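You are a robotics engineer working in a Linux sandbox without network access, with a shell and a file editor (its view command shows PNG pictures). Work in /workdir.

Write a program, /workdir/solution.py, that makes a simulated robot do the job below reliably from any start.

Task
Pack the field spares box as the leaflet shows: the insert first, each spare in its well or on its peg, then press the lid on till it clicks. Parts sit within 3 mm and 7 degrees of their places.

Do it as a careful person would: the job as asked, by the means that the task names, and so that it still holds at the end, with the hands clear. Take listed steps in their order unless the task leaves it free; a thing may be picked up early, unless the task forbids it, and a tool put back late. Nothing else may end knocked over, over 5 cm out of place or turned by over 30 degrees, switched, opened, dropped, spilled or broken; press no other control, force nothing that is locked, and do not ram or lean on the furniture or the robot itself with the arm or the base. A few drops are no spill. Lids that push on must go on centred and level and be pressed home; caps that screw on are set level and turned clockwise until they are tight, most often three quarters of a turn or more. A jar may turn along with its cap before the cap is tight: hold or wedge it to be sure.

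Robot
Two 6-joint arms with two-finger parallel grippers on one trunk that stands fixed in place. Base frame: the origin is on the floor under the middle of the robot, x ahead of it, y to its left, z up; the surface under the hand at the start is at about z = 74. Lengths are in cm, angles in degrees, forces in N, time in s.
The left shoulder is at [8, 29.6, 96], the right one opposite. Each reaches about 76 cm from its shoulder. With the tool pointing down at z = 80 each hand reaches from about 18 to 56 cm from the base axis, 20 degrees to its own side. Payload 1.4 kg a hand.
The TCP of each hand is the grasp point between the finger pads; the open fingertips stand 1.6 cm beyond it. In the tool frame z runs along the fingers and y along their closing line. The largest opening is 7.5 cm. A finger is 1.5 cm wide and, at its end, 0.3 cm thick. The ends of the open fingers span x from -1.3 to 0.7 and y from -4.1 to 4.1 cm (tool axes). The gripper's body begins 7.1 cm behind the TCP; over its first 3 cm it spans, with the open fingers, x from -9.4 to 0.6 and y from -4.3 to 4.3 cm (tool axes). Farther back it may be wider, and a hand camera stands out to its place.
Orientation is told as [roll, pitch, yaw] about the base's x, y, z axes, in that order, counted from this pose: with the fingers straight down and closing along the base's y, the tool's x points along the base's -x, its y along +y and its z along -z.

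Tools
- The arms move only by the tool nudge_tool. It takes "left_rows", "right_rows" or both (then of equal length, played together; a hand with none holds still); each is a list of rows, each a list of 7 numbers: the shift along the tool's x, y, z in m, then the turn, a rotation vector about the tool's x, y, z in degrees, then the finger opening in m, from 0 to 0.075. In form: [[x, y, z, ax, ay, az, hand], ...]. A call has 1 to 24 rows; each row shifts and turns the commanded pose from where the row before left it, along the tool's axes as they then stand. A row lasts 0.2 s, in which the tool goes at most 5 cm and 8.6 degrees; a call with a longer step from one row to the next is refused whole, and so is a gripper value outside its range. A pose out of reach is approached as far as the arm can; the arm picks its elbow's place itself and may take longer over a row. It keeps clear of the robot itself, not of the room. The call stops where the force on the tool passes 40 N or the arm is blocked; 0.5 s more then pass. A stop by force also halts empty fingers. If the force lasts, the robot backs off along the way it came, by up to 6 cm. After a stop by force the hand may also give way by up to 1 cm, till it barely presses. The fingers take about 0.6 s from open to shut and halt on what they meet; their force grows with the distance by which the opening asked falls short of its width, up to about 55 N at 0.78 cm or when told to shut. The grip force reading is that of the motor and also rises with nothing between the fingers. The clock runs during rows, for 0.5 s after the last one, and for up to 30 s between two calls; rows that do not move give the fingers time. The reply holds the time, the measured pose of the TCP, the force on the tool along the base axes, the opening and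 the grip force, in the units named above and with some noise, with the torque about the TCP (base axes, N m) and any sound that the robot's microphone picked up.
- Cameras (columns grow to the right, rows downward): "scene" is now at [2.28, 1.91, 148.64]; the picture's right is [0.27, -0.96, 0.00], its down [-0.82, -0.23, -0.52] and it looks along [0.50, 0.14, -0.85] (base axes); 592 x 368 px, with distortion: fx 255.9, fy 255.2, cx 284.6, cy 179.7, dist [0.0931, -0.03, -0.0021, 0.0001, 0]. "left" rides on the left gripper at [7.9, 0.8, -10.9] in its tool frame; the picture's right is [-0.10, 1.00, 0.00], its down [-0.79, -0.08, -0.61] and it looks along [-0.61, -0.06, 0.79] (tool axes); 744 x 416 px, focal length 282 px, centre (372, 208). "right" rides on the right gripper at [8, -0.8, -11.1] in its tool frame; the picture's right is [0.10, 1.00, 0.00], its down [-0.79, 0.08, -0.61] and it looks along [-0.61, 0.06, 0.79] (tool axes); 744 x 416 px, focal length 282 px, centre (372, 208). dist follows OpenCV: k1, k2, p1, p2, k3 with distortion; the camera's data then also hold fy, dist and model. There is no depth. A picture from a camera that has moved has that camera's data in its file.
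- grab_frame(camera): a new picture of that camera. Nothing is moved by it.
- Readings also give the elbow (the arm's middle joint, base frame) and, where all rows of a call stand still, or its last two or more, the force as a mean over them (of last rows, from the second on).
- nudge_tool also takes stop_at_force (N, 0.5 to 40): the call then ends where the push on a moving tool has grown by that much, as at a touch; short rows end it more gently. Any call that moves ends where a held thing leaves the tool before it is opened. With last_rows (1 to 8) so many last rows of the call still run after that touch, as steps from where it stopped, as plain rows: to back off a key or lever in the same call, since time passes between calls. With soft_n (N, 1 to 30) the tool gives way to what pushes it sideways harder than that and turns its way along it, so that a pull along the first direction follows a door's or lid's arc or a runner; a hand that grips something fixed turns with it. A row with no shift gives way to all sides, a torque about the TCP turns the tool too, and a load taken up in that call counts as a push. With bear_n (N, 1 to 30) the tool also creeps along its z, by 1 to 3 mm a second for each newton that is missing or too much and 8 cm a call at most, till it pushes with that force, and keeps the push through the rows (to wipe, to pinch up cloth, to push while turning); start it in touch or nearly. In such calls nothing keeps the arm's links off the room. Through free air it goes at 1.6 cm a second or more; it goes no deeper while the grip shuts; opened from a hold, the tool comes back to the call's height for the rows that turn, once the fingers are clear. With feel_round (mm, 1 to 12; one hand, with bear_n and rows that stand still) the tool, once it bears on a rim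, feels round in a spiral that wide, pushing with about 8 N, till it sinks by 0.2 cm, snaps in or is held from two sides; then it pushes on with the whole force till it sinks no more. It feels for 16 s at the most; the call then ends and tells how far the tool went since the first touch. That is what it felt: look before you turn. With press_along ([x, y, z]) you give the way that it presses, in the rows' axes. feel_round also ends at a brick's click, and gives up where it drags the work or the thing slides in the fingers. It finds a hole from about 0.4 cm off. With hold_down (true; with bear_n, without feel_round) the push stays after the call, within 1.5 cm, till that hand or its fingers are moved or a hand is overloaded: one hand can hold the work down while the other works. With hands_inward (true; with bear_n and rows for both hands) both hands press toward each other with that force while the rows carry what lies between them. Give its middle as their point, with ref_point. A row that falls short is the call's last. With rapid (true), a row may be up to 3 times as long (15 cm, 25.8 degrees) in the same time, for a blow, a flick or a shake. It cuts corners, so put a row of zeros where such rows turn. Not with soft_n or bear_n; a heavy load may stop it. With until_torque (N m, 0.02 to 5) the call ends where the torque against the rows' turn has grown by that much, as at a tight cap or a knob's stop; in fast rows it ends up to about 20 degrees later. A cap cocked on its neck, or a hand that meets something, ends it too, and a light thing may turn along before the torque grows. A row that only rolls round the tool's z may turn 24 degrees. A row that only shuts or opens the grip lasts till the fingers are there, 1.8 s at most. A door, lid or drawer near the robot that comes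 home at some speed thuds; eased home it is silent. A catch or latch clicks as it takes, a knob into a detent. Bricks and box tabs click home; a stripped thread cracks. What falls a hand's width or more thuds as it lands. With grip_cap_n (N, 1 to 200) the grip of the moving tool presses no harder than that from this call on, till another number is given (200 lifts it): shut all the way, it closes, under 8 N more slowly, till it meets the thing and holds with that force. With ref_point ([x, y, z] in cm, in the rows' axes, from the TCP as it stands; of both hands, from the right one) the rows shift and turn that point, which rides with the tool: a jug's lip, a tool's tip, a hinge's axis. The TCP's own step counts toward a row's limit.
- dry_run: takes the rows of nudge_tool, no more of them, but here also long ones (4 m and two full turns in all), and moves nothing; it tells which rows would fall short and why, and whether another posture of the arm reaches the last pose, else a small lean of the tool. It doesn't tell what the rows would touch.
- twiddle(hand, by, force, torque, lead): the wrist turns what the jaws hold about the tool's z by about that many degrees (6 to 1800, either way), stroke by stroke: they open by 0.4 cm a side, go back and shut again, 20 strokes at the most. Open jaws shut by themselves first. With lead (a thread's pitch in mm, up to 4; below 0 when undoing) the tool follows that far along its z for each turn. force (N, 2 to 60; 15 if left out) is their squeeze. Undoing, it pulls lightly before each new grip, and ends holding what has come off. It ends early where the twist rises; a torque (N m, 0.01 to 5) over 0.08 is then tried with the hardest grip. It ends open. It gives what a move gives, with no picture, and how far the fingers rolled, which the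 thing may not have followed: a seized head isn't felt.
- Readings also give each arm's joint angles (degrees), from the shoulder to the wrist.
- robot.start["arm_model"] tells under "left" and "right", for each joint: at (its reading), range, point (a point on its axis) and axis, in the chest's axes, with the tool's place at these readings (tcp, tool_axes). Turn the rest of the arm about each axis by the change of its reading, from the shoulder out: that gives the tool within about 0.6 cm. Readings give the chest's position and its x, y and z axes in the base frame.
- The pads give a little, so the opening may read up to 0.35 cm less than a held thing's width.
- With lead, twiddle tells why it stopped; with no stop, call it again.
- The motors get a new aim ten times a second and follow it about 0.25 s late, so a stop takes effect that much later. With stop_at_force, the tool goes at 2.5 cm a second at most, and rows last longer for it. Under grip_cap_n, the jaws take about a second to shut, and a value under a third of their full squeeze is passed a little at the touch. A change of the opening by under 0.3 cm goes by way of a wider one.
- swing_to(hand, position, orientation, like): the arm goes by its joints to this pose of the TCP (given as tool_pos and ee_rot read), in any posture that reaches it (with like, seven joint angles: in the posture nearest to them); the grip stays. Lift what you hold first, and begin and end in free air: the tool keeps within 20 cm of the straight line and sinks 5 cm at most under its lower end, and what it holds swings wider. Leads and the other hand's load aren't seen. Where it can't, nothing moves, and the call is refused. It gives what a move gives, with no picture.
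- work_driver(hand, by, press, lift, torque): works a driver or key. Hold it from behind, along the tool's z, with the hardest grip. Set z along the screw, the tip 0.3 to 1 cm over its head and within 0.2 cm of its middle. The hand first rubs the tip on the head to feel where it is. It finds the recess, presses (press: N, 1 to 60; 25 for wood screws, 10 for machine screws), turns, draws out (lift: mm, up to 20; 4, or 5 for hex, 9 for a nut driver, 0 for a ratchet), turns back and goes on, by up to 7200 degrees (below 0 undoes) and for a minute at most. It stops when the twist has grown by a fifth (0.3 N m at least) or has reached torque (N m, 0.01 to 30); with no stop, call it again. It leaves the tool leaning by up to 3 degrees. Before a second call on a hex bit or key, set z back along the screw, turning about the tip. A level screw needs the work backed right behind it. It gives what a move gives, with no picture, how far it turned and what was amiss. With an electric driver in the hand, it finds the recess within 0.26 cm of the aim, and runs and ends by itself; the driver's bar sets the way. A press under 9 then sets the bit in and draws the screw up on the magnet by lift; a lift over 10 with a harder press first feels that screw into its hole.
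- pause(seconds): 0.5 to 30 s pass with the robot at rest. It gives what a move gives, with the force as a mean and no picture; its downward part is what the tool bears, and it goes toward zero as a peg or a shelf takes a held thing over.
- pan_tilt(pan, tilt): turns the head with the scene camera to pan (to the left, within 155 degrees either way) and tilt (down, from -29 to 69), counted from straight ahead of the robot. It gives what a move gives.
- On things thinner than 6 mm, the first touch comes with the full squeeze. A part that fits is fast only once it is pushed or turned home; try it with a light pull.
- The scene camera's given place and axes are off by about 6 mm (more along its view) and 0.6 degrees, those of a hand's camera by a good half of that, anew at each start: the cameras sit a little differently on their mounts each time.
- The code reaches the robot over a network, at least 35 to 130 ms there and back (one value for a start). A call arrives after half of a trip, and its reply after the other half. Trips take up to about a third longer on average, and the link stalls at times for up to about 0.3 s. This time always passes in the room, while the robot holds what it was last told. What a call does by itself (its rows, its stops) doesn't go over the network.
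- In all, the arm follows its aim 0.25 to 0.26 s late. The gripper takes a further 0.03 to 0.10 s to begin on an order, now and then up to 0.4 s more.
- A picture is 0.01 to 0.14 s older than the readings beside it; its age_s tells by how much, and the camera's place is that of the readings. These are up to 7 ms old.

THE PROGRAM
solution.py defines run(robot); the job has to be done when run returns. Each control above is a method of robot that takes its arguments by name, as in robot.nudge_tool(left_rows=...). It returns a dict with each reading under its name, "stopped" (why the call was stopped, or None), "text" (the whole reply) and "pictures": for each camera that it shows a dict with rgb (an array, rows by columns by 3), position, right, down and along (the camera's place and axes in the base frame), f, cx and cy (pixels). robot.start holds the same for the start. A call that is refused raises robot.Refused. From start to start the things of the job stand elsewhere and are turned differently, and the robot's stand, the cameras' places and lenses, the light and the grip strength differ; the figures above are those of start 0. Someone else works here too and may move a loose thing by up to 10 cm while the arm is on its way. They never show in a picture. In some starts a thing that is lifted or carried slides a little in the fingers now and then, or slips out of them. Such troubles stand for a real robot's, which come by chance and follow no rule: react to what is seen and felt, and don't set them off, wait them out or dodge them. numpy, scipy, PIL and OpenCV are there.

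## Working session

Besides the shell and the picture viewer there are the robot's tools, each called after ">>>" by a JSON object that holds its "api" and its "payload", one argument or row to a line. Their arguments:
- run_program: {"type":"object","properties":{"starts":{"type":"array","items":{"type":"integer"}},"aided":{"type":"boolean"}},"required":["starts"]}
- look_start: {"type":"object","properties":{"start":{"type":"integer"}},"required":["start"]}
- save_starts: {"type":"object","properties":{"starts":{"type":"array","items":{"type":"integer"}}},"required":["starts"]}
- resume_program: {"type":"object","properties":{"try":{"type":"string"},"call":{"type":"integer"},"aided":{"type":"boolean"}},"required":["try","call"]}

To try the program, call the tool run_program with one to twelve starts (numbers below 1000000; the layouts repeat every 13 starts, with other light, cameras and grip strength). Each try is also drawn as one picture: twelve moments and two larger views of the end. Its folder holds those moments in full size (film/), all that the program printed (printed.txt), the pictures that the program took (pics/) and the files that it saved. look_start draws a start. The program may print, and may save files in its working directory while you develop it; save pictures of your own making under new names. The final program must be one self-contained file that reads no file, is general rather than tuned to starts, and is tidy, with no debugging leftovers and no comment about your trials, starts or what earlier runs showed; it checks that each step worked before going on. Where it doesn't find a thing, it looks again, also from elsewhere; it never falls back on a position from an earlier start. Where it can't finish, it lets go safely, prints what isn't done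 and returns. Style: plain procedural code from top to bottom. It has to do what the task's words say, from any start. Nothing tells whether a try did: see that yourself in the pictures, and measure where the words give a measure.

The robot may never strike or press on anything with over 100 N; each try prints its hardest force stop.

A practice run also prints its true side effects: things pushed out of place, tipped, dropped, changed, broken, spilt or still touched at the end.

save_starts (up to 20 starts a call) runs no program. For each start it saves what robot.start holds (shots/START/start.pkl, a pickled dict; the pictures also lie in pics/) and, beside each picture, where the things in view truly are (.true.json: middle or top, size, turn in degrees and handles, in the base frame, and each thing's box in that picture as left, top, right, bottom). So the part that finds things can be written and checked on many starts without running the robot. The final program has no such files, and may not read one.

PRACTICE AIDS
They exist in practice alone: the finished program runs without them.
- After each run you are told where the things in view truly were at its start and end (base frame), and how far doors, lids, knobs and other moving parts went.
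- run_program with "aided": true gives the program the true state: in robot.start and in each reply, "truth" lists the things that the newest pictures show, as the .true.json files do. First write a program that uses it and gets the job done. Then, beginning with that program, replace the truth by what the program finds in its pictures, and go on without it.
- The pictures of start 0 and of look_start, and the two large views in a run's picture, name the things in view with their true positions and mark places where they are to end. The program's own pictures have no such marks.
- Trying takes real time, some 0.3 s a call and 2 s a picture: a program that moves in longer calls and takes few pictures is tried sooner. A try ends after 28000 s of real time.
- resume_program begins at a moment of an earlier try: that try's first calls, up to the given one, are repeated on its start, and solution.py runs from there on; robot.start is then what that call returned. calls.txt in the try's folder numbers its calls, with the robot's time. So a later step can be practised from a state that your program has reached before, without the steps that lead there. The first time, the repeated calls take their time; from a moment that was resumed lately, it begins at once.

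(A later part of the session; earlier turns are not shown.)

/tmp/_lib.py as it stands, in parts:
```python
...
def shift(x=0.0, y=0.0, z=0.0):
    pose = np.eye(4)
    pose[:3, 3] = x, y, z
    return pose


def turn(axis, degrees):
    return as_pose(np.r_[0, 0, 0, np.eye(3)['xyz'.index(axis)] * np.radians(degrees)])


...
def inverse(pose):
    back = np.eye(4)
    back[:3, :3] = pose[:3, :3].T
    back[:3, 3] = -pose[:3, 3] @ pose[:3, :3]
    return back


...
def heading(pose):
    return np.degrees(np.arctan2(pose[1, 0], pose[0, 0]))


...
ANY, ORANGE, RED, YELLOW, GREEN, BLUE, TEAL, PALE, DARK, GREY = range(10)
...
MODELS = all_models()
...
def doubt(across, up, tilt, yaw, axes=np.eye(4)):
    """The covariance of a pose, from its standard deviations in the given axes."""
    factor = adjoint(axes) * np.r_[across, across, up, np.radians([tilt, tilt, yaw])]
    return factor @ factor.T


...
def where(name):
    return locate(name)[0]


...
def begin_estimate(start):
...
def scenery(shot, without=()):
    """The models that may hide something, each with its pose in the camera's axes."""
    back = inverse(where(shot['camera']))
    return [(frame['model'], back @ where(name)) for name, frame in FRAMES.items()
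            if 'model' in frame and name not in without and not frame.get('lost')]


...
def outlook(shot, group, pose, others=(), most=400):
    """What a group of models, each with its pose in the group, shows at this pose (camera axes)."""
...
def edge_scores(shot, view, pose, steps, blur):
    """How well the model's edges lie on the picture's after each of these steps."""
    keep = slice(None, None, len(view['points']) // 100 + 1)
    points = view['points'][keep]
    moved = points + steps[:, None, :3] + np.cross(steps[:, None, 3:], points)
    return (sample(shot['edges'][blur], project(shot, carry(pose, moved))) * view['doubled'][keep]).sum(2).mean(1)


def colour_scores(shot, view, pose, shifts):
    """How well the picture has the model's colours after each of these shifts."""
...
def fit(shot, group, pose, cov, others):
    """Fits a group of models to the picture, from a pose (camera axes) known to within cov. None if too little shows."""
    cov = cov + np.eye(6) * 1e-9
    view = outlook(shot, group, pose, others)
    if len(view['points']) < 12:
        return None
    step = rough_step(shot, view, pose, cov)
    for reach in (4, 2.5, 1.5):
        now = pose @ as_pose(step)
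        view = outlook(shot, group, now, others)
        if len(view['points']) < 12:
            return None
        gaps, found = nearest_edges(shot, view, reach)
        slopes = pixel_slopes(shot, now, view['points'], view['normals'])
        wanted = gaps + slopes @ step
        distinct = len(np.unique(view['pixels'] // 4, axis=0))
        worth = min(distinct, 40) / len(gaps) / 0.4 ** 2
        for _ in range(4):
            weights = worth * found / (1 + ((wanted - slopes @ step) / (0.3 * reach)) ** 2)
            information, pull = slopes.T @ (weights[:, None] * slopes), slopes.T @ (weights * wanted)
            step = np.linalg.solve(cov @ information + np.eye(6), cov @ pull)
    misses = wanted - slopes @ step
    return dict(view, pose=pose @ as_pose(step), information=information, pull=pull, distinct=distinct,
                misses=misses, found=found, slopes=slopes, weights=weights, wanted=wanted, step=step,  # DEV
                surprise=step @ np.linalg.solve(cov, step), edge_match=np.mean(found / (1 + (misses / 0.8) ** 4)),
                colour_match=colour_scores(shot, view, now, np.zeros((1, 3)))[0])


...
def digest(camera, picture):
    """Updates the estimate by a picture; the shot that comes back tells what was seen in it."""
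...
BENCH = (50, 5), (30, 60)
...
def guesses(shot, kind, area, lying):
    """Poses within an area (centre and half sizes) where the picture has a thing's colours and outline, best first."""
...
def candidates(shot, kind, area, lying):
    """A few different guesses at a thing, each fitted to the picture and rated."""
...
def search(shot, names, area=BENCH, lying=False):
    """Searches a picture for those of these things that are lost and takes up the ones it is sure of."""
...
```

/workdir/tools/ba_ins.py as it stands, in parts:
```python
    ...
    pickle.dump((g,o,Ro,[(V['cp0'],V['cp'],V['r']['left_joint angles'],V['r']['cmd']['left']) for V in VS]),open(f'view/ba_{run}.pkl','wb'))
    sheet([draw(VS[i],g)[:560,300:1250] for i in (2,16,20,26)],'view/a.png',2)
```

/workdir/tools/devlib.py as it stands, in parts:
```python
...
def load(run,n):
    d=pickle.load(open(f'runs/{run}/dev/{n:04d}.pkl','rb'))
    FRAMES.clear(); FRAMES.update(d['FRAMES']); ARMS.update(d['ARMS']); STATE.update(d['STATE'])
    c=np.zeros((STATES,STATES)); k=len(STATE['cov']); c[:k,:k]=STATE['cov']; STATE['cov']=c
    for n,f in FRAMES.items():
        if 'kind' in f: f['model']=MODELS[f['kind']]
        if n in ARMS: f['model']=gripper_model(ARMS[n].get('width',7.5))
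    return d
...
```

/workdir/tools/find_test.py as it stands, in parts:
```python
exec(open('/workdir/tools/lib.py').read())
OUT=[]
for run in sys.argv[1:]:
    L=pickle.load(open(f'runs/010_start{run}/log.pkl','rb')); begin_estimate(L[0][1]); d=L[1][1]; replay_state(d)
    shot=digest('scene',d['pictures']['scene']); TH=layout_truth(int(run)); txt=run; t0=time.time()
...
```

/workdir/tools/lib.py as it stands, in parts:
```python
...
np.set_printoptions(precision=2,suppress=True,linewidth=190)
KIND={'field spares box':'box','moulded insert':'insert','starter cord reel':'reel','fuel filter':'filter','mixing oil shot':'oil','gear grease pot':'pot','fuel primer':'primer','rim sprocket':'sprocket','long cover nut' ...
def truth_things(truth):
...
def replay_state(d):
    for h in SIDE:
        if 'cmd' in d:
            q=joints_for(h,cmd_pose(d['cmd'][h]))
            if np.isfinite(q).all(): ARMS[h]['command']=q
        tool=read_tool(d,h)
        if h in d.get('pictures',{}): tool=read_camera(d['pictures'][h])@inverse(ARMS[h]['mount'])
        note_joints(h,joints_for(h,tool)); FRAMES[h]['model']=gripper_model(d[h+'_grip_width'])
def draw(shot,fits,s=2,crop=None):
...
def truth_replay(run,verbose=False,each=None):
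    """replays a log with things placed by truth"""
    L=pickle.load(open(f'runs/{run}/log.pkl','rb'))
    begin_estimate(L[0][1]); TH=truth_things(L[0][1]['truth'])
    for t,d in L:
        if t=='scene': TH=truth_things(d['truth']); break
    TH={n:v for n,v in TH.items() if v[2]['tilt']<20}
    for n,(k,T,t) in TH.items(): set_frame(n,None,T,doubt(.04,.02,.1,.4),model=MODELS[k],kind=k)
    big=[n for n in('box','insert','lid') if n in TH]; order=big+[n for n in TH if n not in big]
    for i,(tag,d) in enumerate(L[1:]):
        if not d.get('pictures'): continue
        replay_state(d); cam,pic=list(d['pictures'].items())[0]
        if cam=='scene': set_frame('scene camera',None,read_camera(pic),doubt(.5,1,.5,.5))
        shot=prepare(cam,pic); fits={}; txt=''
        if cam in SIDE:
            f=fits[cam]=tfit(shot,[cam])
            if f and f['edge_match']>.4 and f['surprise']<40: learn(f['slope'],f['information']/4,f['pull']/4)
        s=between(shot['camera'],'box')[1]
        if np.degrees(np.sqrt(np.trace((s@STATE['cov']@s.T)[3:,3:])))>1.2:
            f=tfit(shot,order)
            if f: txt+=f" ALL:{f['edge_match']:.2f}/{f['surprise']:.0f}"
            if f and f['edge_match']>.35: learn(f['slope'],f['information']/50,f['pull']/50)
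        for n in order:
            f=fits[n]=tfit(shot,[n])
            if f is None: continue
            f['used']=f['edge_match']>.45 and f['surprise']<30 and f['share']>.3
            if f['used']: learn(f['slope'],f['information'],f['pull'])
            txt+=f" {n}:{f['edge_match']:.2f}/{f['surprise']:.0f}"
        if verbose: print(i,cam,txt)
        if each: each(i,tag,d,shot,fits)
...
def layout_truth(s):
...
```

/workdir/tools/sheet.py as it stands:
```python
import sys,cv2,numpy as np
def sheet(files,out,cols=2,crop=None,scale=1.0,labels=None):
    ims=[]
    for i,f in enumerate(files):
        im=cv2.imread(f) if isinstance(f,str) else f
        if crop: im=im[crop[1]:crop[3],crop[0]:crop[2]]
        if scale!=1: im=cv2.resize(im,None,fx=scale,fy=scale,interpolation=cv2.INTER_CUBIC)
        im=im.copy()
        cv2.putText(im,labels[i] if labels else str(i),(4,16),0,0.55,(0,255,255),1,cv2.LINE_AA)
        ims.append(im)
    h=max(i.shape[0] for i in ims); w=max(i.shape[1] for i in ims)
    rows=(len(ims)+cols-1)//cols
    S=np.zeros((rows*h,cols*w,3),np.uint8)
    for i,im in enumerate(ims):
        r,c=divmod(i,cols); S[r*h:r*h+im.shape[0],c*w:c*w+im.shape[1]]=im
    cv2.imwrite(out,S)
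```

View /workdir/start0/pics/000_scene.png

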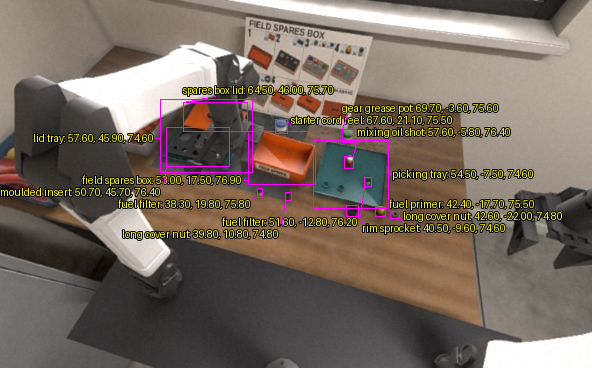

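```bash
cd /workdir; export OMP_NUM_THREADS=1 OPENBLAS_NUM_THREADS=1; ls /tmp/find_*; cat > /tmp/an.py <<'E'
import pickle,numpy as np,glob
O=[o for f in glob.glob('/tmp/find_*.pkl') for o in pickle.load(open(f,'rb'))]
print(len(O))
for k in sorted({o['kind'] for o in O}):
    T=[o for o in O if o['kind']==k and o['near']==k and o['dist']<0.9]
    F=[o for o in O if o['kind']==k and not(o['near']==k and o['dist']<0.9)]
    r=lambda o:o['e']+o['c']/2
    print(k,'true',len(T),np.round(sorted(map(r,T))[:12],2))
    print('   T low',[(round(o['e'],2),round(o['c'],2),int(o['z']),o['n'],o['run']) for o in sorted(T,key=r)[:6]])
    print('   false',[(round(r(o),2),round(o['e'],2),round(o['c'],2),o['near'][:4],round(o['dist'],1),int(o['z']),o['n']) for o in sorted(F,key=r)[::-1][:9]])
E
python3 /tmp/an.py
```

```text
/tmp/find_8.pkl
1308
filter true 24 [0.86 0.87 0.87 0.88 0.89 0.9  0.92 0.94 0.96 1.02 1.04 1.05]
   T low [(np.float64(0.52), np.float64(0.69), 39, 32, '8'), (np.float64(0.49), np.float64(0.75), 45, 19, '8'), (np.float64(0.52), np.float64(0.7), 44, 20, '14'), (np.float64(0.53), np.float64(0.71), 45, 25, '12'), (np.float64(0.5), np.float64(0.79), 41, 21, '10'), (np.float64(0.54), np.float64(0.71), 47, 23, '12')]
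   false [(np.float64(1.32), np.float64(0.83), np.float64(1.0), 'inse', np.float64(33.2), 21, 42), (np.float64(1.27), np.float64(0.79), np.float64(0.97), 'inse', np.float64(33.4), 32, 28), (np.float64(1.17), np.float64(0.7), np.float64(0.93), 'inse', np.float64(20.6), 36, 29), (np.float64(1.1), np.float64(0.67), np.float64(0.86), 'inse', np.float64(21.0), 44, 16), (np.float64(1.08), np.float64(0.62), np.float64(0.93), 'inse', np.float64(33.2), 40, 27), (np.float64(1.06), np.float64(0.64), np.float64(0.85), 'inse', np.float64(33.2), 44, 16), (np.float64(0.82), np.float64(0.48), np.float64(0.68), 'inse', np.float64(49.7), 38, 22), (np.float64(0.82), np.float64(0.45), np.float64(0.73), 'oil', np.float64(2.3), 40, 26), (np.float64(0.81), np.float64(0.31), np.float64(1.0), 'box', np.float64(34.4), 21, 42)]
nut true 30 [0.92 0.93 0.95 0.97 0.98 1.06 1.07 1.1  1.11 1.12 1.13 1.13]
   T low [(np.float64(0.42), np.float64(1.0), 38, 23, '8'), (np.float64(0.58), np.float64(0.71), 39, 25, '12'), (np.float64(0.55), np.float64(0.81), 40, 23, '12'), (np.float64(0.47), np.float64(1.0), 32, 26, '10'), (np.float64(0.48), np.float64(1.0), 33, 26, '10'), (np.float64(0.73), np.float64(0.65), 45, 15, '9')]
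   false [(np.float64(1.42), np.float64(0.92), np.float64(1.0), 'box', np.float64(40.6), 34, 25), (np.float64(1.37), np.float64(0.88), np.float64(0.97), 'box', np.float64(41.1), 38, 21), (np.float64(1.27), np.float64(0.77), np.float64(1.0), 'box', np.float64(41.3), 42, 24), (np.float64(1.23), np.float64(0.73), np.float64(1.0), 'box', np.float64(41.9), 43, 19), (np.float64(1.05), np.float64(0.61), np.float64(0.89), 'filt', np.float64(1.3), 46, 17), (np.float64(1.05), np.float64(0.67), np.float64(0.75), 'prim', np.float64(0.8), 38, 18), (np.float64(1.03), np.float64(0.54), np.float64(0.99), 'reel', np.float64(4.0), 43, 18), (np.float64(1.03), np.float64(0.65), np.float64(0.75), 'filt', np.float64(1.8), 46, 20), (np.float64(1.03), np.float64(0.54), np.float64(0.98), 'inse', np.float64(33.0), 40, 22)]
oil true 23 [0.7  0.78 0.8  0.85 0.87 1.03 1.06 1.07 1.09 1.1  1.12 1.12]
   T low [(np.float64(0.33), np.float64(0.75), 46, 24, '12'), (np.float64(0.37), np.float64(0.81), 46, 28, '14'), (np.float64(0.38), np.float64(0.85), 29, 42, '12'), (np.float64(0.41), np.float64(0.89), 32, 38, '12'), (np.float64(0.41), np.float64(0.92), 28, 39, '12'), (np.float64(0.6), np.float64(0.86), 44, 30, '12')]
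   false [(np.float64(1.34), np.float64(0.85), np.float64(0.98), 'inse', np.float64(30.5), 29, 51), (np.float64(1.28), np.float64(0.82), np.float64(0.93), 'inse', np.float64(30.6), 35, 38), (np.float64(1.19), np.float64(0.72), np.float64(0.94), 'inse', np.float64(30.4), 38, 36), (np.float64(1.17), np.float64(0.71), np.float64(0.93), 'inse', np.float64(30.4), 38, 39), (np.float64(0.89), np.float64(0.5), np.float64(0.79), 'oil', np.float64(1.5), 45, 29), (np.float64(0.65), np.float64(0.55), np.float64(0.19), 'pot', np.float64(3.5), 22, 50), (np.float64(0.65), np.float64(0.5), np.float64(0.3), 'box', np.float64(34.6), 21, 56), (np.float64(0.63), np.float64(0.46), np.float64(0.33), 'box', np.float64(41.8), 36, 36), (np.float64(0.62), np.float64(0.45), np.float64(0.33), 'pot', np.float64(17.1), 41, 27)]
pot true 17 [1.27 1.28 1.28 1.29 1.3  1.3  1.31 1.31 1.33 1.33 1.34 1.34]
   T low [(np.float64(0.85), np.float64(0.84), 38, 33, '14'), (np.float64(0.79), np.float64(0.97), 42, 35, '14'), (np.float64(0.79), np.float64(0.98), 35, 35, '12'), (np.float64(0.9), np.float64(0.77), 45, 29, '10'), (np.float64(0.82), np.float64(0.96), 36, 37, '12'), (np.float64(0.83), np.float64(0.95), 37, 42, '10')]
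   false [(np.float64(1.42), np.float64(0.93), np.float64(0.99), 'box', np.float64(27.7), 39, 33), (np.float64(1.37), np.float64(0.88), np.float64(0.99), 'box', np.float64(27.9), 34, 41), (np.float64(1.36), np.float64(0.86), np.float64(0.99), 'box', np.float64(27.7), 45, 29), (np.float64(1.31), np.float64(0.81), np.float64(1.0), 'box', np.float64(27.7), 29, 41), (np.float64(1.3), np.float64(0.82), np.float64(0.96), 'box', np.float64(27.7), 22, 54), (np.float64(0.87), np.float64(0.55), np.float64(0.64), 'reel', np.float64(0.2), 41, 34), (np.float64(0.86), np.float64(0.47), np.float64(0.78), 'pot', np.float64(1.4), 41, 35), (np.float64(0.83), np.float64(0.57), np.float64(0.51), 'pot', np.float64(2.3), 34, 37), (np.float64(0.77), np.float64(0.61), np.float64(0.33), 'box', np.float64(33.1), 39, 37)]
primer true 17 [0.88 1.11 1.14 1.15 1.16 1.17 1.18 1.19 1.2  1.2  1.22 1.24]
   T low [(np.float64(0.65), np.float64(0.46), 35, 20, '8'), (np.float64(0.67), np.float64(0.88), 47, 24, '10'), (np.float64(0.78), np.float64(0.72), 31, 17, '14'), (np.float64(0.76), np.float64(0.79), 25, 24, '12'), (np.float64(0.75), np.float64(0.82), 40, 22, '8'), (np.float64(0.83), np.float64(0.68), 47, 11, '14')]
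   false [(np.float64(1.27), np.float64(0.83), np.float64(0.87), 'box', np.float64(10.2), 48, 20), (np.float64(1.24), np.float64(0.83), np.float64(0.81), 'box', np.float64(10.6), 49, 19), (np.float64(1.23), np.float64(0.86), np.float64(0.74), 'box', np.float64(9.8), 28, 32), (np.float64(1.14), np.float64(0.77), np.float64(0.73), 'box', np.float64(9.7), 44, 16), (np.float64(1.11), np.float64(0.75), np.float64(0.73), 'box', np.float64(9.4), 44, 16), (np.float64(1.0), np.float64(0.79), np.float64(0.44), 'prim', np.float64(1.7), 46, 13), (np.float64(0.92), np.float64(0.7), np.float64(0.46), 'prim', np.float64(1.4), 36, 15), (np.float64(0.9), np.float64(0.67), np.float64(0.46), 'prim', np.float64(1.7), 33, 19), (np.float64(0.84), np.float64(0.72), np.float64(0.24), 'nut', np.float64(0.2), 46, 16)]
reel true 18 [1.07 1.1  1.15 1.24 1.24 1.25 1.35 1.35 1.36 1.36 1.36 1.37]
   T low [(np.float64(0.71), np.float64(0.72), 38, 39, '14'), (np.float64(0.76), np.float64(0.66), 27, 79, '12'), (np.float64(0.83), np.float64(0.63), 41, 39, '12'), (np.float64(0.8), np.float64(0.89), 44, 42, '12'), (np.float64(0.77), np.float64(0.96), 31, 57, '10'), (np.float64(0.8), np.float64(0.9), 45, 43, '12')]
   false [(np.float64(1.42), np.float64(0.92), np.float64(0.99), 'box', np.float64(32.8), 34, 43), (np.float64(1.37), np.float64(0.88), np.float64(0.99), 'box', np.float64(32.8), 33, 44), (np.float64(1.36), np.float64(0.88), np.float64(0.94), 'box', np.float64(32.9), 40, 32), (np.float64(1.25), np.float64(0.81), np.float64(0.89), 'reel', np.float64(0.9), 44, 44), (np.float64(1.23), np.float64(0.75), np.float64(0.96), 'reel', np.float64(1.1), 37, 54), (np.float64(0.89), np.float64(0.45), np.float64(0.88), 'box', np.float64(33.9), 39, 39), (np.float64(0.75), np.float64(0.59), np.float64(0.34), 'pot',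 np.float64(0.2), 36, 39), (np.float64(0.74), np.float64(0.54), np.float64(0.39), 'pot', np.float64(0.1), 45, 35), (np.float64(0.73), np.float64(0.62), np.float64(0.23), 'pot', np.float64(0.2), 29, 51)]
sprocket true 19 [1.   1.07 1.08 1.09 1.15 1.24 1.28 1.28 1.33 1.34 1.34 1.34]
   T low [(np.float64(0.61), np.float64(0.78), 37, 42, '10'), (np.float64(0.63), np.float64(0.88), 36, 36, '8'), (np.float64(0.63), np.float64(0.9), 36, 37, '8'), (np.float64(0.64), np.float64(0.89), 31, 51, '10'), (np.float64(0.68), np.float64(0.93), 32, 52, '9'), (np.float64(0.77), np.float64(0.94), 32, 50, '9')]
   false [(np.float64(1.44), np.float64(0.94), np.float64(0.98), 'box', np.float64(30.6), 34, 31), (np.float64(1.42), np.float64(0.93), np.float64(0.96), 'box', np.float64(30.7), 32, 36), (np.float64(1.35), np.float64(0.87), np.float64(0.95), 'box', np.float64(30.7), 29, 40), (np.float64(1.32), np.float64(0.82), np.float64(1.0), 'box', np.float64(30.6), 25, 60), (np.float64(1.27), np.float64(0.84), np.float64(0.87), 'spro', np.float64(1.1), 40, 30), (np.float64(1.26), np.float64(0.83), np.float64(0.88), 'spro', np.float64(1.1), 44, 29), (np.float64(1.09), np.float64(0.68), np.float64(0.81), 'box', np.float64(30.5), 45, 22), (np.float64(0.94), np.float64(0.62), np.float64(0.65), 'pot', np.float64(1.4), 36, 27), (np.float64(0.92), np.float64(0.56), np.float64(0.72), 'prim', np.float64(4.3), 44, 18)]
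```

```bash
cd /workdir; export OMP_NUM_THREADS=1 OPENBLAS_NUM_THREADS=1; cat > /tmp/v.py <<'E'
exec(open('/workdir/tools/lib.py').read())
ims=[]
for run in (4,11,0,2,3,6):
    L=pickle.load(open(f'runs/010_start{run}/log.pkl','rb')); begin_estimate(L[0][1]); d=L[1][1]; replay_state(d)
    shot=digest('scene',d['pictures']['scene'])
    im=shot['image'].clip(0,255).astype(np.uint8)[60:260,60:460,::-1]
    m=(shot['colours'][ORANGE][60:260,60:460]*255).astype(np.uint8)
    ims.append(np.hstack([cv2.resize(im,None,fx=1.5,fy=1.5),cv2.resize(cv2.cvtColor(m,8),None,fx=1.5,fy=1.5)]))
cv2.imwrite('view/a.png',np.vstack(ims[:4]))
E
python3 /tmp/v.py
```

```text
(no output)
```

View /workdir/view/a.png

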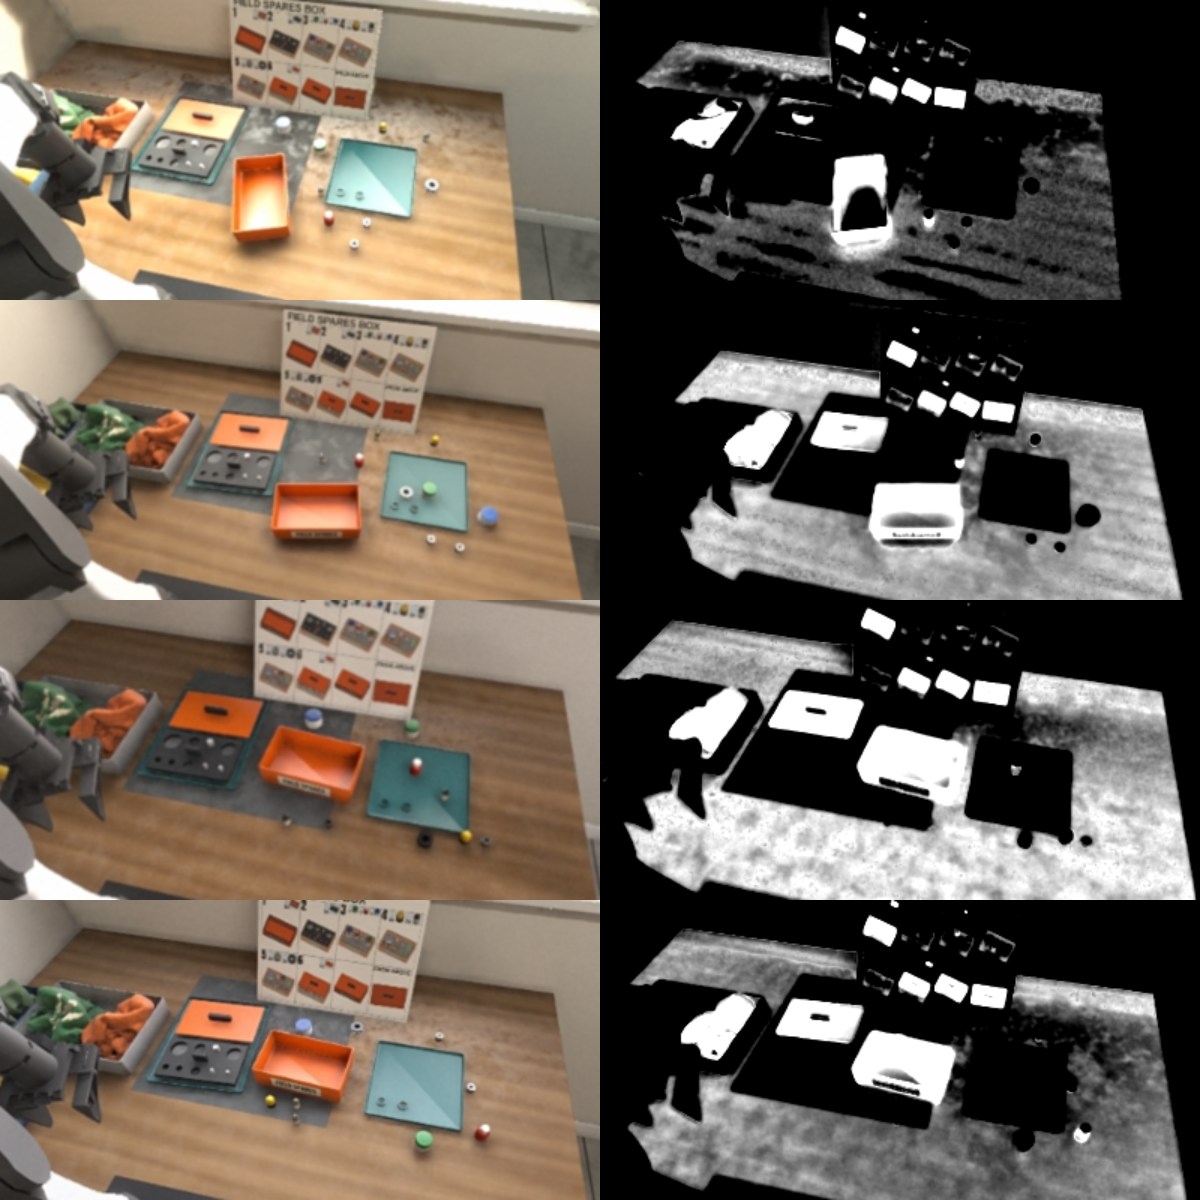

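```bash
cd /workdir; export OMP_NUM_THREADS=1 OPENBLAS_NUM_THREADS=1; cat > /tmp/v.py <<'E'
exec(open('/workdir/tools/lib.py').read())
run=11
L=pickle.load(open(f'runs/010_start{run}/log.pkl','rb')); begin_estimate(L[0][1]); d=L[1][1]; replay_state(d)
shot=digest('scene',d['pictures']['scene']); TH=layout_truth(run)
search(shot,['insert']); search(shot,['lid'])
t=[t for t in TH if t['name']=='field spares box'][0]; print(t)
print([t for t in d['truth'] if t['name']=='field spares box'])
for i,p in zip(range(12),guesses(shot,'box',BENCH,False)): print(p[:3,3],heading(p))
for c in candidates(shot,'box',BENCH,False): print(c['guess'][:3,3],heading(c['guess']),c['edge_match'],c['colour_match'],c['share'])
T=shift(*t['centre'][:2],74)@turn('z',t['yaw']); seen=inverse(where(shot['camera']))@T
view=outlook(shot,[(MODELS['box'],np.eye(4))],seen,most=100); print(view['share'],[edge_scores(shot,view,seen,np.zeros((1,6)),b) for b in range(3)],colour_scores(shot,view,seen,np.zeros((1,3))))
f=fit(shot,[(MODELS['box'],np.eye(4))],seen,doubt(.6,.2,.3,3),scenery(shot)); print(f['edge_match'],f['step'])
cv2.imwrite('view/a.png',draw(shot,{'b':f},4)[400:1000,700:1500])
E
python3 /tmp/v.py
```

```text
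{'name': 'field spares box', 'centre': [40.7, 14.1, 76.9], 'size': [21.0, 12.6, 5.8], 'yaw': 102.0, 'tilt': 0, 'foot_top_z': [74.0, 79.8]}
[{'name': 'field spares box', 'centre': [40.7, 14.1, 76.9], 'size': [21.0, 12.6, 5.8], 'yaw': 102.0, 'tilt': 0, 'foot_top_z': [74.0, 79.8]}]
[36.95 13.48 74.  ] 100.0
[36.95 13.48 74.  ] 110.0
[35.69 13.58 74.  ] 104.21052631578948
[36.95 13.48 74.  ] 90.0
[35.69 13.58 74.  ] 94.73684210526316
[60.   38.53 74.  ] 96.00000000000001
[35.69 13.58 74.  ] 113.6842105263158
[36.95 13.48 74.  ] 119.99999999999999
[35.69 13.58 74.  ] 85.26315789473684
[60.   39.65 74.  ] 96.00000000000001
[60.   38.53 74.  ] 84.0
[35.69 13.58 74.  ] 123.15789473684212
[36.95 13.48 74.  ] 100.0 0.47579680316824174 0.8859649498519101 1.0
[51.73 59.82 74.  ] 0.0 0.44987996912566236 0.8281296093568519 0.9088729016786571
[53.45 61.55 74.  ] 168.75 0.5053495226733403 0.8007136185296687 0.8968824940047961
[80.   46.98 74.  ] 102.85714285714286 0.34599132563134355 0.7061045963970499 1.0
[ 80.   -18.72  74.  ] 84.0 0.5781779586688902 0.7462940215442542 1.0
[45.13 15.   74.  ] 105.88235294117646 0.43333648557722576 0.9329544702388228 1.0
1.0 [array([0.8]), array([0.68]), array([0.52])] [0.76]
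0.7461321808994346 [ 0.31  0.24 -0.15 -0.    0.    0.  ]
```

View /workdir/view/a.png

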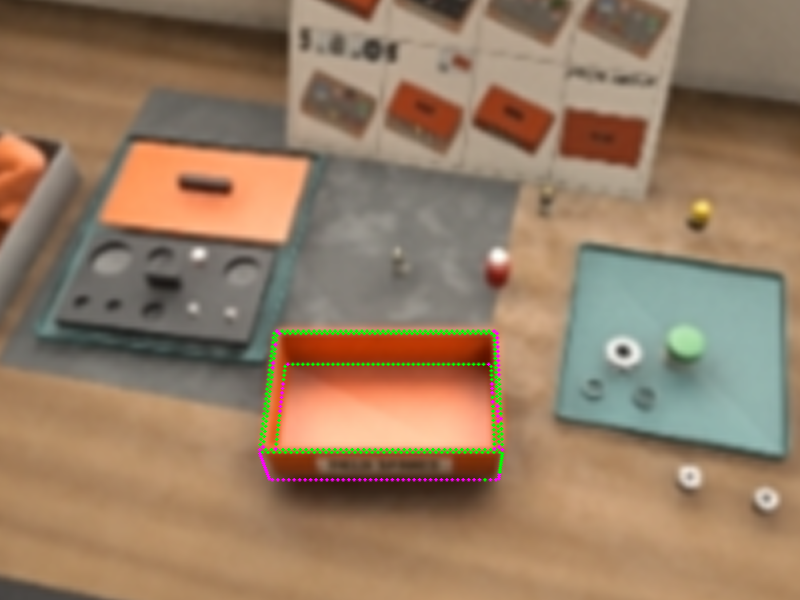

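```bash
cd /workdir; grep -v "look " runs/011_start4/printed.txt | cut -c1-190 | sed -n 1,150p
```

```text
[19 42s] CHECKPOINT boot
[19 42s] ===== insert left 8 0.8314023499073534
[31 57s] grasp err [-0.53 -0.52 -0.54  0.98 -0.76 -0.62] true [50.7, 55.2] z74.4 yaw-91.0 tilt0 | est [50.66 55.27 74.39] yaw-91.0 tilt0.0
[32 59s] width 0.95 0.9 54.1
[34 60s] in hand change [-0.    0.49 -0.02  0.   -0.04  0.33] true [51.1, 55.1] z77.5 yaw-91.0 tilt0 | est [51.03 55.22 77.5 ] yaw-90.8 tilt0.2
[35 62s] CHECKPOINT held
[39 69s]    line 0 [-9.17  0.51] h 0.36 [-0.43 -0.96 -0.29] lag [-0.08  1.34 -2.16 -0.77 -1.49  0.06]
[40 71s]    line 1 [ 1.52 -0.25] h -0.05 [-0.24 -0.67 -0.13] lag [-0.08  1.09 -1.97 -0.86 -0.17  1.11]
[41 72s]    line 2 [1.12 0.32] h 0.22 [-0.2  -0.31  0.02] lag [-0.7  -2.63  0.61  0.24 -0.32 -0.05]
[42 73s]    line 3 [-0.98 -0.11] h 0.32 [-0.12 -0.28 -0.03] lag [ 0.7   0.    0.33  0.4  -0.16  0.04]
[43 74s]    line 4 [ 0.16 -0.64] h 0.37 [-0.08 -0.17 -0.16] lag [-0.1  -0.56 -1.92  0.32 -0.22  0.08]
[44 74s]    line 5 [ 1.78 -0.01] h 0.46 [ 0.01  0.08 -0.01] lag [-0.7  -0.49 -0.47  0.37 -0.22 -0.  ]
[45 75s]    line 6 [-0.24 -0.54] h 0.35 [-0.16 -0.2  -0.05] lag [-0.13 -0.38  0.32  0.38 -0.31 -0.05]
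[46 76s]    line 7 [-0.2  -0.12] h 0.36 [-0.06 -0.16 -0.01] lag [-0.68 -0.4  -2.04  0.43 -0.15  0.1 ]
[47 76s] CHECKPOINT hover
[48 79s] DIP insert 0.75 [ 3.43 -1.2 ] lag [-0.03  1.44 -1.    0.53 -0.25 -0.09] [-0.5, -0.1, -0.4]
[49 79s]    seen [ 3.12 -1.64 -0.73 -0.67 -1.93 -0.07] true [41.0, 28.8] z78.6 yaw-161.0 tilt2 | est [40.8  28.89 79.03] yaw-161.3 tilt2.1
[51 82s] DOWN [ 1.32 -0.7   0.43 -0.52 -1.49 -0.02] true [41.2, 28.8] z74.4 yaw-161.0 tilt1 | est [41.04 28.94 74.62] yaw-161.3 tilt1.6
[55 88s] SEATED insert [-1.49 -0.38  1.25  0.08  0.08  0.03] true [41.2, 28.8] z74.4 yaw-161.0 tilt0 | est [41.14 28.9  74.31] yaw-161.2 tilt0.1
[55 88s] CHECKPOINT done
[55 88s] ===== pot left 30 7.455030442055278
[66 102s] grasp err [-0.04 -0.06  0.    0.41 -0.27 -0.15] true [60.3, 18.4] z74.0 yaw160.0 tilt0 | est [60.34 18.43 73.91] yaw161.0 tilt0.1
[67 104s] width 3.5 3.6 21.1
[69 106s] in hand change [-0.01 -0.01  0.01 -0.1   0.48 -0.22] true [59.8, 18.6] z77.3 yaw160.0 tilt1 | est [59.82 18.52 77.23] yaw160.8 tilt0.9
[70 108s] CHECKPOINT held
[75 118s]    line 0 [-6.04 -1.05] h 0.79 [ 0.27  0.17 -0.21] lag [ 0.31  1.37  0.22 -0.82  0.11  0.69]
[76 119s]    line 1 [3.87 0.07] h 0.57 [ 0.07 -0.02 -0.07] lag [-0.78  1.25 -1.7   0.49 -0.19 -0.3 ]
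[77 120s]    line 2 [-2.15  0.35] h 0.32 [0.98 0.42 0.07] lag [ 0.63  0.04 -0.14  0.63 -0.01 -0.52]
[78 121s]    line 3 [ 1.62 -1.  ] h 0.49 [ 0.37  0.15 -0.15] lag [ 0.44 -0.06 -1.66  0.59 -0.08 -0.42]
[79 122s]    line 4 [ 1.74 -0.72] h 0.50 [ 0.32  0.12 -0.11] lag [-0.9   0.01  0.23  0.64 -0.08 -0.39]
[80 123s]    line 5 [-1.16  0.02] h 0.32 [ 0.82  0.28 -0.13] lag [-0.93 -0.06 -0.06  0.62 -0.15 -0.34]
[81 124s]    line 6 [-0.55 -0.49] h 0.39 [ 0.7   0.3  -0.12] lag [-0.27 -0.03 -1.72  0.51 -0.   -0.45]
[82 124s]    line 7 [1.3  0.66] h 0.45 [0.45 0.16 0.03] lag [-0.8  -0.05 -1.54  0.61 -0.12 -0.35]
[83 125s]    line 8 [1.14 0.53] h 0.47 [0.48 0.26 0.07] lag [ 0.65 -0.07  0.27  0.48  0.01 -0.4 ]
[84 126s]    line 9 [-1.12 -0.33] h 0.36 [ 0.81  0.39 -0.14] lag [ 0.53 -0.03 -0.01  0.64 -0.08 -0.41]
[85 127s]    line 10 [-1.24 -0.31] h 0.36 [ 0.78  0.29 -0.06] lag [-0.94  0.09 -1.89  0.74 -0.12 -0.56]
[86 128s]    line 11 [ 1.04 -0.07] h 0.48 [ 0.46  0.16 -0.07] lag [-0.91 -0.09 -1.53  0.45 -0.08 -0.32]
[88 129s]    line 0 [ 1.62 -0.95] h 0.49 [ 0.34  0.17 -0.25] lag [-0.38  0.08  0.11  0.71  0.01 -0.44]
[89 130s]    line 1 [-0.2   0.56] h 0.33 [ 0.83  0.26 -0.04] lag [-0.88 -0.15  0.1   0.6  -0.18 -0.44]
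[90 131s]    line 2 [-0.35  0.15] h 0.33 [ 0.85  0.4  -0.07] lag [ 0.66 -0.1  -1.57  0.49  0.04 -0.35]
[91 132s]    line 3 [-0.23 -0.22] h 0.34 [ 0.76  0.37 -0.12] lag [ 0.6   0.03 -1.69  0.68 -0.06 -0.43]
[92 133s]    line 4 [-0.17  0.06] h 0.35 [ 0.84  0.38 -0.15] lag [-0.9  -0.12 -0.64  0.43 -0.12 -0.34]
[93 133s]    line 0 [-0.59 -0.03] h 0.42 [ 0.7   0.35 -0.36] lag [-0.9   0.07 -0.76  0.53 -0.11 -0.4 ]
[94 134s]    line 1 [-0.83 -0.05] h 0.38 [ 0.75  0.41 -0.42] lag [-0.13 -0.08 -1.82  0.59 -0.06 -0.33]
[95 135s]    line 2 [ 0.42 -0.54] h 0.43 [ 0.6   0.28 -0.45] lag [-0.26 -0.05 -1.7   0.62 -0.11 -0.52]
[96 136s]    line 3 [0.46 0.75] h 0.41 [ 0.63  0.27 -0.3 ] lag [-0.76 -0.05  0.15  0.6  -0.11 -0.32]
[97 137s]    line 4 [-0.25 -0.08] h 0.41 [ 0.71  0.28 -0.35] lag [ 0.58  0.02  0.12  0.6  -0.07 -0.55]
[98 138s]    line 5 [-0.5  -1.45] h 0.40 [ 0.68  0.29 -0.64] lag [-0.36 -0.02 -1.8   0.63 -0.05 -0.37]
[99 138s]    line 6 [ 0.09 -0.33] h 0.39 [ 0.75  0.29 -0.45] lag [-0.87 -0.16 -0.68  0.5  -0.1  -0.41]
[100 139s]    line 7 [0.27 0.01] h 0.39 [ 0.64  0.28 -0.29] lag [-0.82  0.06 -0.95  0.75 -0.03 -0.47]
[101 140s]    line 8 [ 0.12 -0.11] h 0.39 [ 0.72  0.28 -0.43] lag [-0.17 -0.1   0.25  0.47 -0.12 -0.33]
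[102 140s] CHECKPOINT hover
[103 143s] DIP pot 0.47 [-1.62  3.39] lag [-0.04  1.55 -0.82  0.59 -0.15 -0.39] [-0.4, 0.1, 0.8]
[104 143s]    seen [-1.48  2.34 -0.45  2.39  1.1  -0.69] true [35.0, 23.8] z75.3 yaw63.0 tilt2 | est [34.85 23.88 75.38] yaw63.1 tilt2.7
[106 144s] DOWN [-0.73  0.94 -0.    2.15  0.98 -0.89] true [35.2, 23.8] z74.7 yaw63.0 tilt2 | est [35.   23.75 74.76] yaw62.7 tilt2.4
[110 150s] SEATED pot [-0.21  0.99  0.16 -0.28 -0.62 -0.4 ] true [35.1, 23.8] z74.7 yaw63.0 tilt0 | est [35.15 23.95 74.78] yaw63.5 tilt0.5
[110 150s] CHECKPOINT done
[110 150s] ===== oil left 8 1.1846886670956216
[117 164s] grasp err [ 0.01 -0.02  0.05 -0.02 -0.21 -0.14] true [39.0, 11.2] z74.0 yaw-148.0 tilt0 | est [38.94 11.26 74.  ] yaw-148.5 tilt0.1
[118 166s] width 2.45 2.55 21.4
[120 168s] in hand change [ 0.2   0.06 -0.   -0.49  0.54 -0.24] true [38.6, 11.2] z77.7 yaw-148.0 tilt1 | est [38.57 11.31 77.7 ] yaw-148.7 tilt1.6
[121 170s] CHECKPOINT held
[126 180s]    line 0 [-5.47  1.4 ] h 1.21 [-0.17  0.02  0.21] lag [-0.76  1.56 -1.87 -0.97 -1.29  1.08]
[127 181s]    line 1 [-0.07  0.81] h 0.52 [-0.38  0.69  0.39] lag [ 0.67  1.55 -1.77  0.4  -0.13 -0.61]
[128 182s]    line 2 [ 0.4  -0.84] h 0.57 [-0.37  0.5   0.25] lag [ 0.57  0.07 -0.77  0.62  0.03 -0.4 ]
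[129 183s]    line 3 [-0.16 -0.31] h 0.47 [-0.39  0.71  0.18] lag [-0.92 -0.08  0.15  0.55 -0.12 -0.23]
[130 184s]    line 4 [-0.22  0.53] h 0.46 [-0.41  0.72  0.4 ] lag [-0.82  0.02 -0.84  0.52 -0.04 -0.41]
[131 185s]    line 5 [1.2  0.06] h 0.60 [-0.33  0.44  0.33] lag [ 0.62  0.04 -1.49  0.46 -0.01 -0.3 ]
[132 186s]    line 6 [1.63 0.25] h 0.60 [-0.3   0.38  0.42] lag [-0.08  0.    0.41  0.58 -0.05 -0.39]
[133 186s]    line 7 [-1.63  0.12] h 0.38 [-0.58  0.93  0.31] lag [ 0.64  0.    0.09  0.52 -0.01 -0.24]
[134 187s]    line 8 [-2.02  0.4 ] h 0.38 [-0.54  0.89  0.39] lag [-0.08  0.13 -2.07  0.66 -0.07 -0.39]
[135 188s]    line 9 [ 0.03 -0.07] h 0.51 [-0.46  0.61  0.37] lag [ 0.65 -0.08 -1.85  0.4  -0.01 -0.34]
[136 188s]    line 0 [-0.56  0.28] h 0.52 [-0.46  0.63  0.13] lag [ 0.7   0.09 -2.12  0.6  -0.02 -0.15]
[137 190s]    line 1 [ 0.32 -0.29] h 0.53 [-0.42  0.61  0.15] lag [ 0.59 -0.11 -1.71  0.41 -0.07 -0.45]
[138 191s]    line 2 [0.26 0.02] h 0.49 [-0.46  0.61  0.18] lag [-0.82  0.    0.11  0.63 -0.02 -0.29]
[139 191s]    line 3 [-0.71 -0.69] h 0.44 [-0.49  0.85  0.1 ] lag [-0.26 -0.03  0.12  0.39 -0.11 -0.41]
[140 192s]    line 4 [ 0.62 -0.15] h 0.58 [-0.43  0.58  0.17] lag [-0.81  0.05 -1.55  0.46 -0.   -0.28]
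[141 193s]    line 5 [2.03 0.36] h 0.62 [-0.36  0.29  0.24] lag [ 0.01  0.04  0.33  0.72  0.01 -0.28]
[142 194s]    line 6 [ 0.12 -0.02] h 0.51 [-0.45  0.6   0.17] lag [ 0.57  0.04  0.31  0.54 -0.09 -0.35]
[143 194s]    line 0 [-0.57  0.3 ] h 0.52 [-0.52  0.66  0.05] lag [ 0.64  0.12  0.17  0.57 -0.07 -0.27]
[144 196s]    line 1 [-0.4  -0.23] h 0.51 [-0.51  0.69  0.08] lag [ 0.53 -0.05 -1.61  0.45 -0.07 -0.46]
[145 196s]    line 2 [-0.01  0.51] h 0.51 [-0.52  0.68  0.2 ] lag [-0.74 -0.04 -1.58  0.5  -0.04 -0.33]
[146 197s]    line 3 [-0.1   0.71] h 0.52 [-0.51  0.64  0.28] lag [ 0.65  0.07 -0.7   0.57 -0.05 -0.38]
[147 198s]    line 4 [-0.    0.43] h 0.52 [-0.51  0.65  0.17] lag [ 0.69 -0.02 -0.59  0.52 -0.05 -0.26]
[148 199s]    line 5 [-0.03 -0.84] h 0.51 [-0.5   0.65  0.09] lag [ 0.55  0.   -0.65  0.54 -0.04 -0.44]
[149 200s]    line 6 [-0.1  -0.36] h 0.51 [-0.42  0.71 -0.  ] lag [-0.86  0.01 -0.62  0.51 -0.16 -0.23]
[150 201s]    line 7 [ 0.02 -0.02] h 0.51 [-0.43  0.7   0.11] lag [-0.84  0.   -0.62  0.52 -0.03 -0.38]
[151 201s] CHECKPOINT hover
[152 203s] DIP oil 0.71 [-3.12 -1.68] lag [-0.24  1.31 -0.58  0.66 -0.11 -0.38] [-1.9, -0.1, 0.5]
[153 203s]    seen [-1.81 -0.25 -0.68 -1.31  2.25  0.09] true [43.6, 26.1] z75.1 yaw-25.0 tilt2 | est [43.44 26.14 75.15] yaw-26.7 tilt2.6
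[155 205s] DOWN [-0.77  0.1  -0.06 -1.31  1.96 -0.02] true [43.7, 26.1] z74.7 yaw-25.0 tilt2 | est [43.64 26.26 74.71] yaw-26.6 tilt2.3
[159 210s] SEATED oil [ 0.48  0.25 -0.14 -0.   -0.87 -0.16] true [43.6, 26.1] z74.7 yaw-25.0 tilt0 | est [43.74 26.19 74.75] yaw-26.7 tilt1.0
[159 210s] CHECKPOINT done
[159 210s] ===== reel left 30 6.212834967909736
[170 227s] grasp err [-0.01 -0.06 -0.07 -0.55 -0.1  -0.73] true [66.1, 30.6] z74.0 yaw57.0 tilt0 | est [66.23 30.68 74.02] yaw59.0 tilt0.1
[171 230s] width 4.11 4.2 20.4
[173 232s] in hand change [-0.01 -0.01 -0.   -0.28  0.16  0.18] true [65.4, 30.6] z77.4 yaw58.0 tilt1 | est [65.48 30.65 77.45] yaw59.3 tilt1.2
[174 233s] CHECKPOINT held
[178 242s]    line 0 [-6.92 -0.68] h 0.27 [ 1.25  1.26 -0.04] lag [ 0.35  1.11 -0.29 -1.57  0.76  0.83]
[179 243s]    line 1 [ 5.57 -0.69] h 1.31 [-0.08 -0.71  0.09] lag [-0.84  0.06 -1.5   1.01 -0.22 -0.28]
[180 244s]    line 2 [-0.48  0.04] h -0.07 [1.1  1.2  0.07] lag [-0.78  1.3  -0.    0.8  -0.13  0.  ]
[181 245s]    line 3 [ 1.14 -1.74] h 0.30 [ 0.77  0.73 -0.14] lag [-0.41 -2.18 -1.55  0.62 -0.21 -0.17]
[182 246s]    line 4 [-0.46  0.11] h 0.20 [0.87 0.82 0.08] lag [-0.78 -0.16 -0.22  0.92 -0.24 -0.08]
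[183 247s]    line 5 [-0.49 -0.09] h 0.18 [0.9  0.89 0.09] lag [-0.2  -0.35 -1.65  0.66 -0.25 -0.17]
[184 248s]    line 6 [-0.5  -1.49] h 0.49 [ 0.66  0.52 -0.07] lag [-0.36 -1.98 -1.74  0.73 -0.22 -0.15]
[185 249s]    line 7 [-0.44 -0.22] h 0.63 [0.52 0.37 0.07] lag [-0.79 -0.06 -1.82  0.73 -0.17 -0.09]
[186 250s]    line 8 [-0.3  -0.11] h 0.63 [0.53 0.38 0.08] lag [-0.8  -0.28 -1.82  0.67 -0.23 -0.12]
[187 251s]    line 9 [-0.27 -0.31] h 0.63 [0.53 0.38 0.09] lag [-0.21 -0.25 -1.87  0.74 -0.25 -0.17]
[188 252s]    line 10 [-0.1  -0.03] h 0.65 [0.54 0.38 0.07] lag [-0.8  -0.27 -1.81  0.63 -0.2  -0.07]
[189 252s] CHECKPOINT hover
[190 254s] DIP reel 0.43 [-2.02 -0.52] lag [-0.42  1.69 -0.99  0.92 -0.24 -0.15] [-1.3, 0.6, 0.7]
[191 254s]    seen [-0.08  0.74 -0.39  1.36  1.42  0.39] true [48.1, 28.5] z75.3 yaw32.0 tilt2 | est [48.11 28.42 75.45] yaw33.4 tilt1.9
[193 256s] DOWN [ 1.66 -0.37 -0.02  1.26  1.28  0.42] true [48.3, 28.5] z74.7 yaw32.0 tilt2 | est [48.28 28.49 74.75] yaw33.6 tilt1.8
[197 261s] SEATED reel [-0.04  0.02 -0.3   0.13 -0.07  1.62] true [48.3, 28.6] z74.7 yaw33.0 tilt0 | est [48.34 28.71 74.74] yaw35.4 tilt0.1
[197 261s] CHECKPOINT done
[197 261s] skip primer
[197 261s] ===== filter 1 left -8 3.0457434531126935
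[207 276s] grasp err [ 0.02  0.07  0.1   0.21 -0.16 -0.33] true [46.3, 14.8] z74.0 yaw-87.0 tilt0 | est [46.24 14.86 73.98] yaw-87.8 tilt0.4
[208 279s] width 1.39 1.5 21.3
[210 280s] in hand change [ 0.   -0.15 -0.   -0.22  0.28 -0.04] true [46.2, 14.8] z78.2 yaw-87.0 tilt0 | est [46.18 14.86 78.2 ] yaw-87.6 tilt0.0
[211 282s] CHECKPOINT held
[215 290s]    line 0 [-5.21 -0.08] h 1.06 [-0.14 -0.11 -0.44] lag [-1.12  1.41 -1.96 -1.16 -0.27 -1.08]
[216 291s]    line 1 [1.04 1.12] h 0.56 [-0.28 -0.24 -0.42] lag [-0.88  1.59 -1.96  0.91 -0.23  0.03]
[217 292s]    line 2 [-0.15  1.15] h 0.47 [-0.31 -0.41 -0.41] lag [ 0.58 -0.02  0.05  0.91 -0.14 -0.12]
[218 293s]    line 3 [ 0.02 -1.91] h 0.44 [-0.35 -0.42 -0.68] lag [ 0.26 -0.14 -0.98  0.81 -0.23 -0.31]
[219 294s]    line 4 [ 0.26 -1.15] h 0.47 [-0.36 -0.43 -0.71] lag [-1.06 -0.12 -0.84  0.72 -0.2   0.  ]
[220 295s]    line 5 [ 0.29 -0.05] h 0.45 [-0.35 -0.43 -0.49] lag [-1.04 -0.14 -0.95  0.84 -0.21 -0.2 ]
[221 296s]    line 6 [ 0.19 -1.24] h 0.45 [-0.34 -0.39 -0.7 ] lag [-0.53 -0.01 -0.01  0.91 -0.21 -0.09]
[222 296s]    line 7 [-0.75 -0.01] h 0.42 [-0.44 -0.48 -0.58] lag [-1.05 -0.06 -1.14  0.79 -0.24 -0.09]
[223 297s]    line 8 [-0.76 -0.9 ] h 0.42 [-0.46 -0.51 -0.68] lag [-0.49 -0.11 -2.12  0.77 -0.21 -0.17]
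[224 298s]    line 9 [-0.8   0.89] h 0.44 [-0.46 -0.52 -0.38] lag [-0.93 -0.13 -2.13  0.69 -0.21 -0.19]
[225 299s]    line 10 [0.14 0.98] h 0.48 [-0.29 -0.39 -0.43] lag [ 0.49 -0.07 -2.2   0.94 -0.13 -0.02]
[226 300s]    line 11 [0.3  0.65] h 0.48 [-0.35 -0.4  -0.4 ] lag [ 0.52 -0.18  0.17  0.71 -0.26 -0.24]
[228 301s]    line 0 [-0.58 -0.32] h 0.46 [-0.29 -0.45 -0.49] lag [ 0.45 -0.03  0.04  0.86 -0.22 -0.2 ]
[229 302s]    line 1 [1.46 0.46] h 0.58 [-0.1  -0.22 -0.44] lag [-0.87 -0.17 -1.85  0.75 -0.19 -0.05]
[230 303s]    line 2 [-0.68  0.32] h 0.44 [-0.33 -0.46 -0.39] lag [ 0.58 -0.05 -0.04  0.87 -0.26 -0.24]
[231 304s]    line 3 [-0.93 -0.58] h 0.42 [-0.37 -0.51 -0.61] lag [ 0.5  -0.07 -2.13  0.81 -0.2  -0.04]
[232 305s]    line 4 [ 0.09 -0.72] h 0.47 [-0.21 -0.4  -0.61] lag [-0.96 -0.1  -2.14  0.87 -0.14 -0.11]
[233 306s]    line 5 [ 0.41 -0.32] h 0.49 [-0.26 -0.29 -0.61] lag [-1.04 -0.11 -1.02  0.84 -0.32 -0.13]
[234 306s]    line 6 [-0.45 -0.09] h 0.45 [-0.34 -0.48 -0.59] lag [-1.01 -0.11  0.01  0.67 -0.16 -0.11]
[235 307s]    line 7 [ 0.09 -0.65] h 0.48 [-0.21 -0.4  -0.63] lag [-0.29 -0.05 -2.22  0.91 -0.14 -0.14]
[236 308s]    line 8 [0.2 0.6] h 0.51 [-0.2  -0.38 -0.41] lag [-0.93 -0.13 -0.96  0.71 -0.22 -0.19]
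[237 309s]    line 9 [-0.46  0.41] h 0.46 [-0.27 -0.39 -0.52] lag [ 0.56 -0.02 -0.24  0.99 -0.24 -0.06]
[238 310s]    line 10 [ 2.8  -1.27] h 0.71 [ 0.06  0.06 -0.62] lag [ 0.38 -0.13 -1.57  0.68 -0.21 -0.26]
[239 311s]    line 11 [ 3.51 -0.57] h 0.68 [ 0.06  0.14 -0.57] lag [-1.03  1.55  0.4   0.92 -0.25 -0.1 ]
[241 312s]    line 0 [-0.56 -0.3 ] h 0.34 [-0.39 -0.55 -0.51] lag [-1.   -0.26  0.36  0.7  -0.23 -0.09]
[242 313s]    line 1 [-0.53  0.38] h 0.37 [-0.4  -0.55 -0.46] lag [-0.88 -0.1  -1.76  0.73 -0.22 -0.09]
[243 314s]    line 2 [-0.36  0.47] h 0.35 [-0.24 -0.57 -0.38] lag [ 0.55 -0.08 -1.89  0.9  -0.07 -0.14]
[244 314s]    line 3 [-0.25  0.34] h 0.36 [-0.26 -0.57 -0.38] lag [ 0.56 -0.13 -1.85  0.75 -0.23 -0.17]
[245 315s]    line 4 [ 0.14 -0.56] h 0.40 [-0.24 -0.41 -0.52] lag [ 0.44 -0.04 -1.95  0.95 -0.28 -0.15]
```

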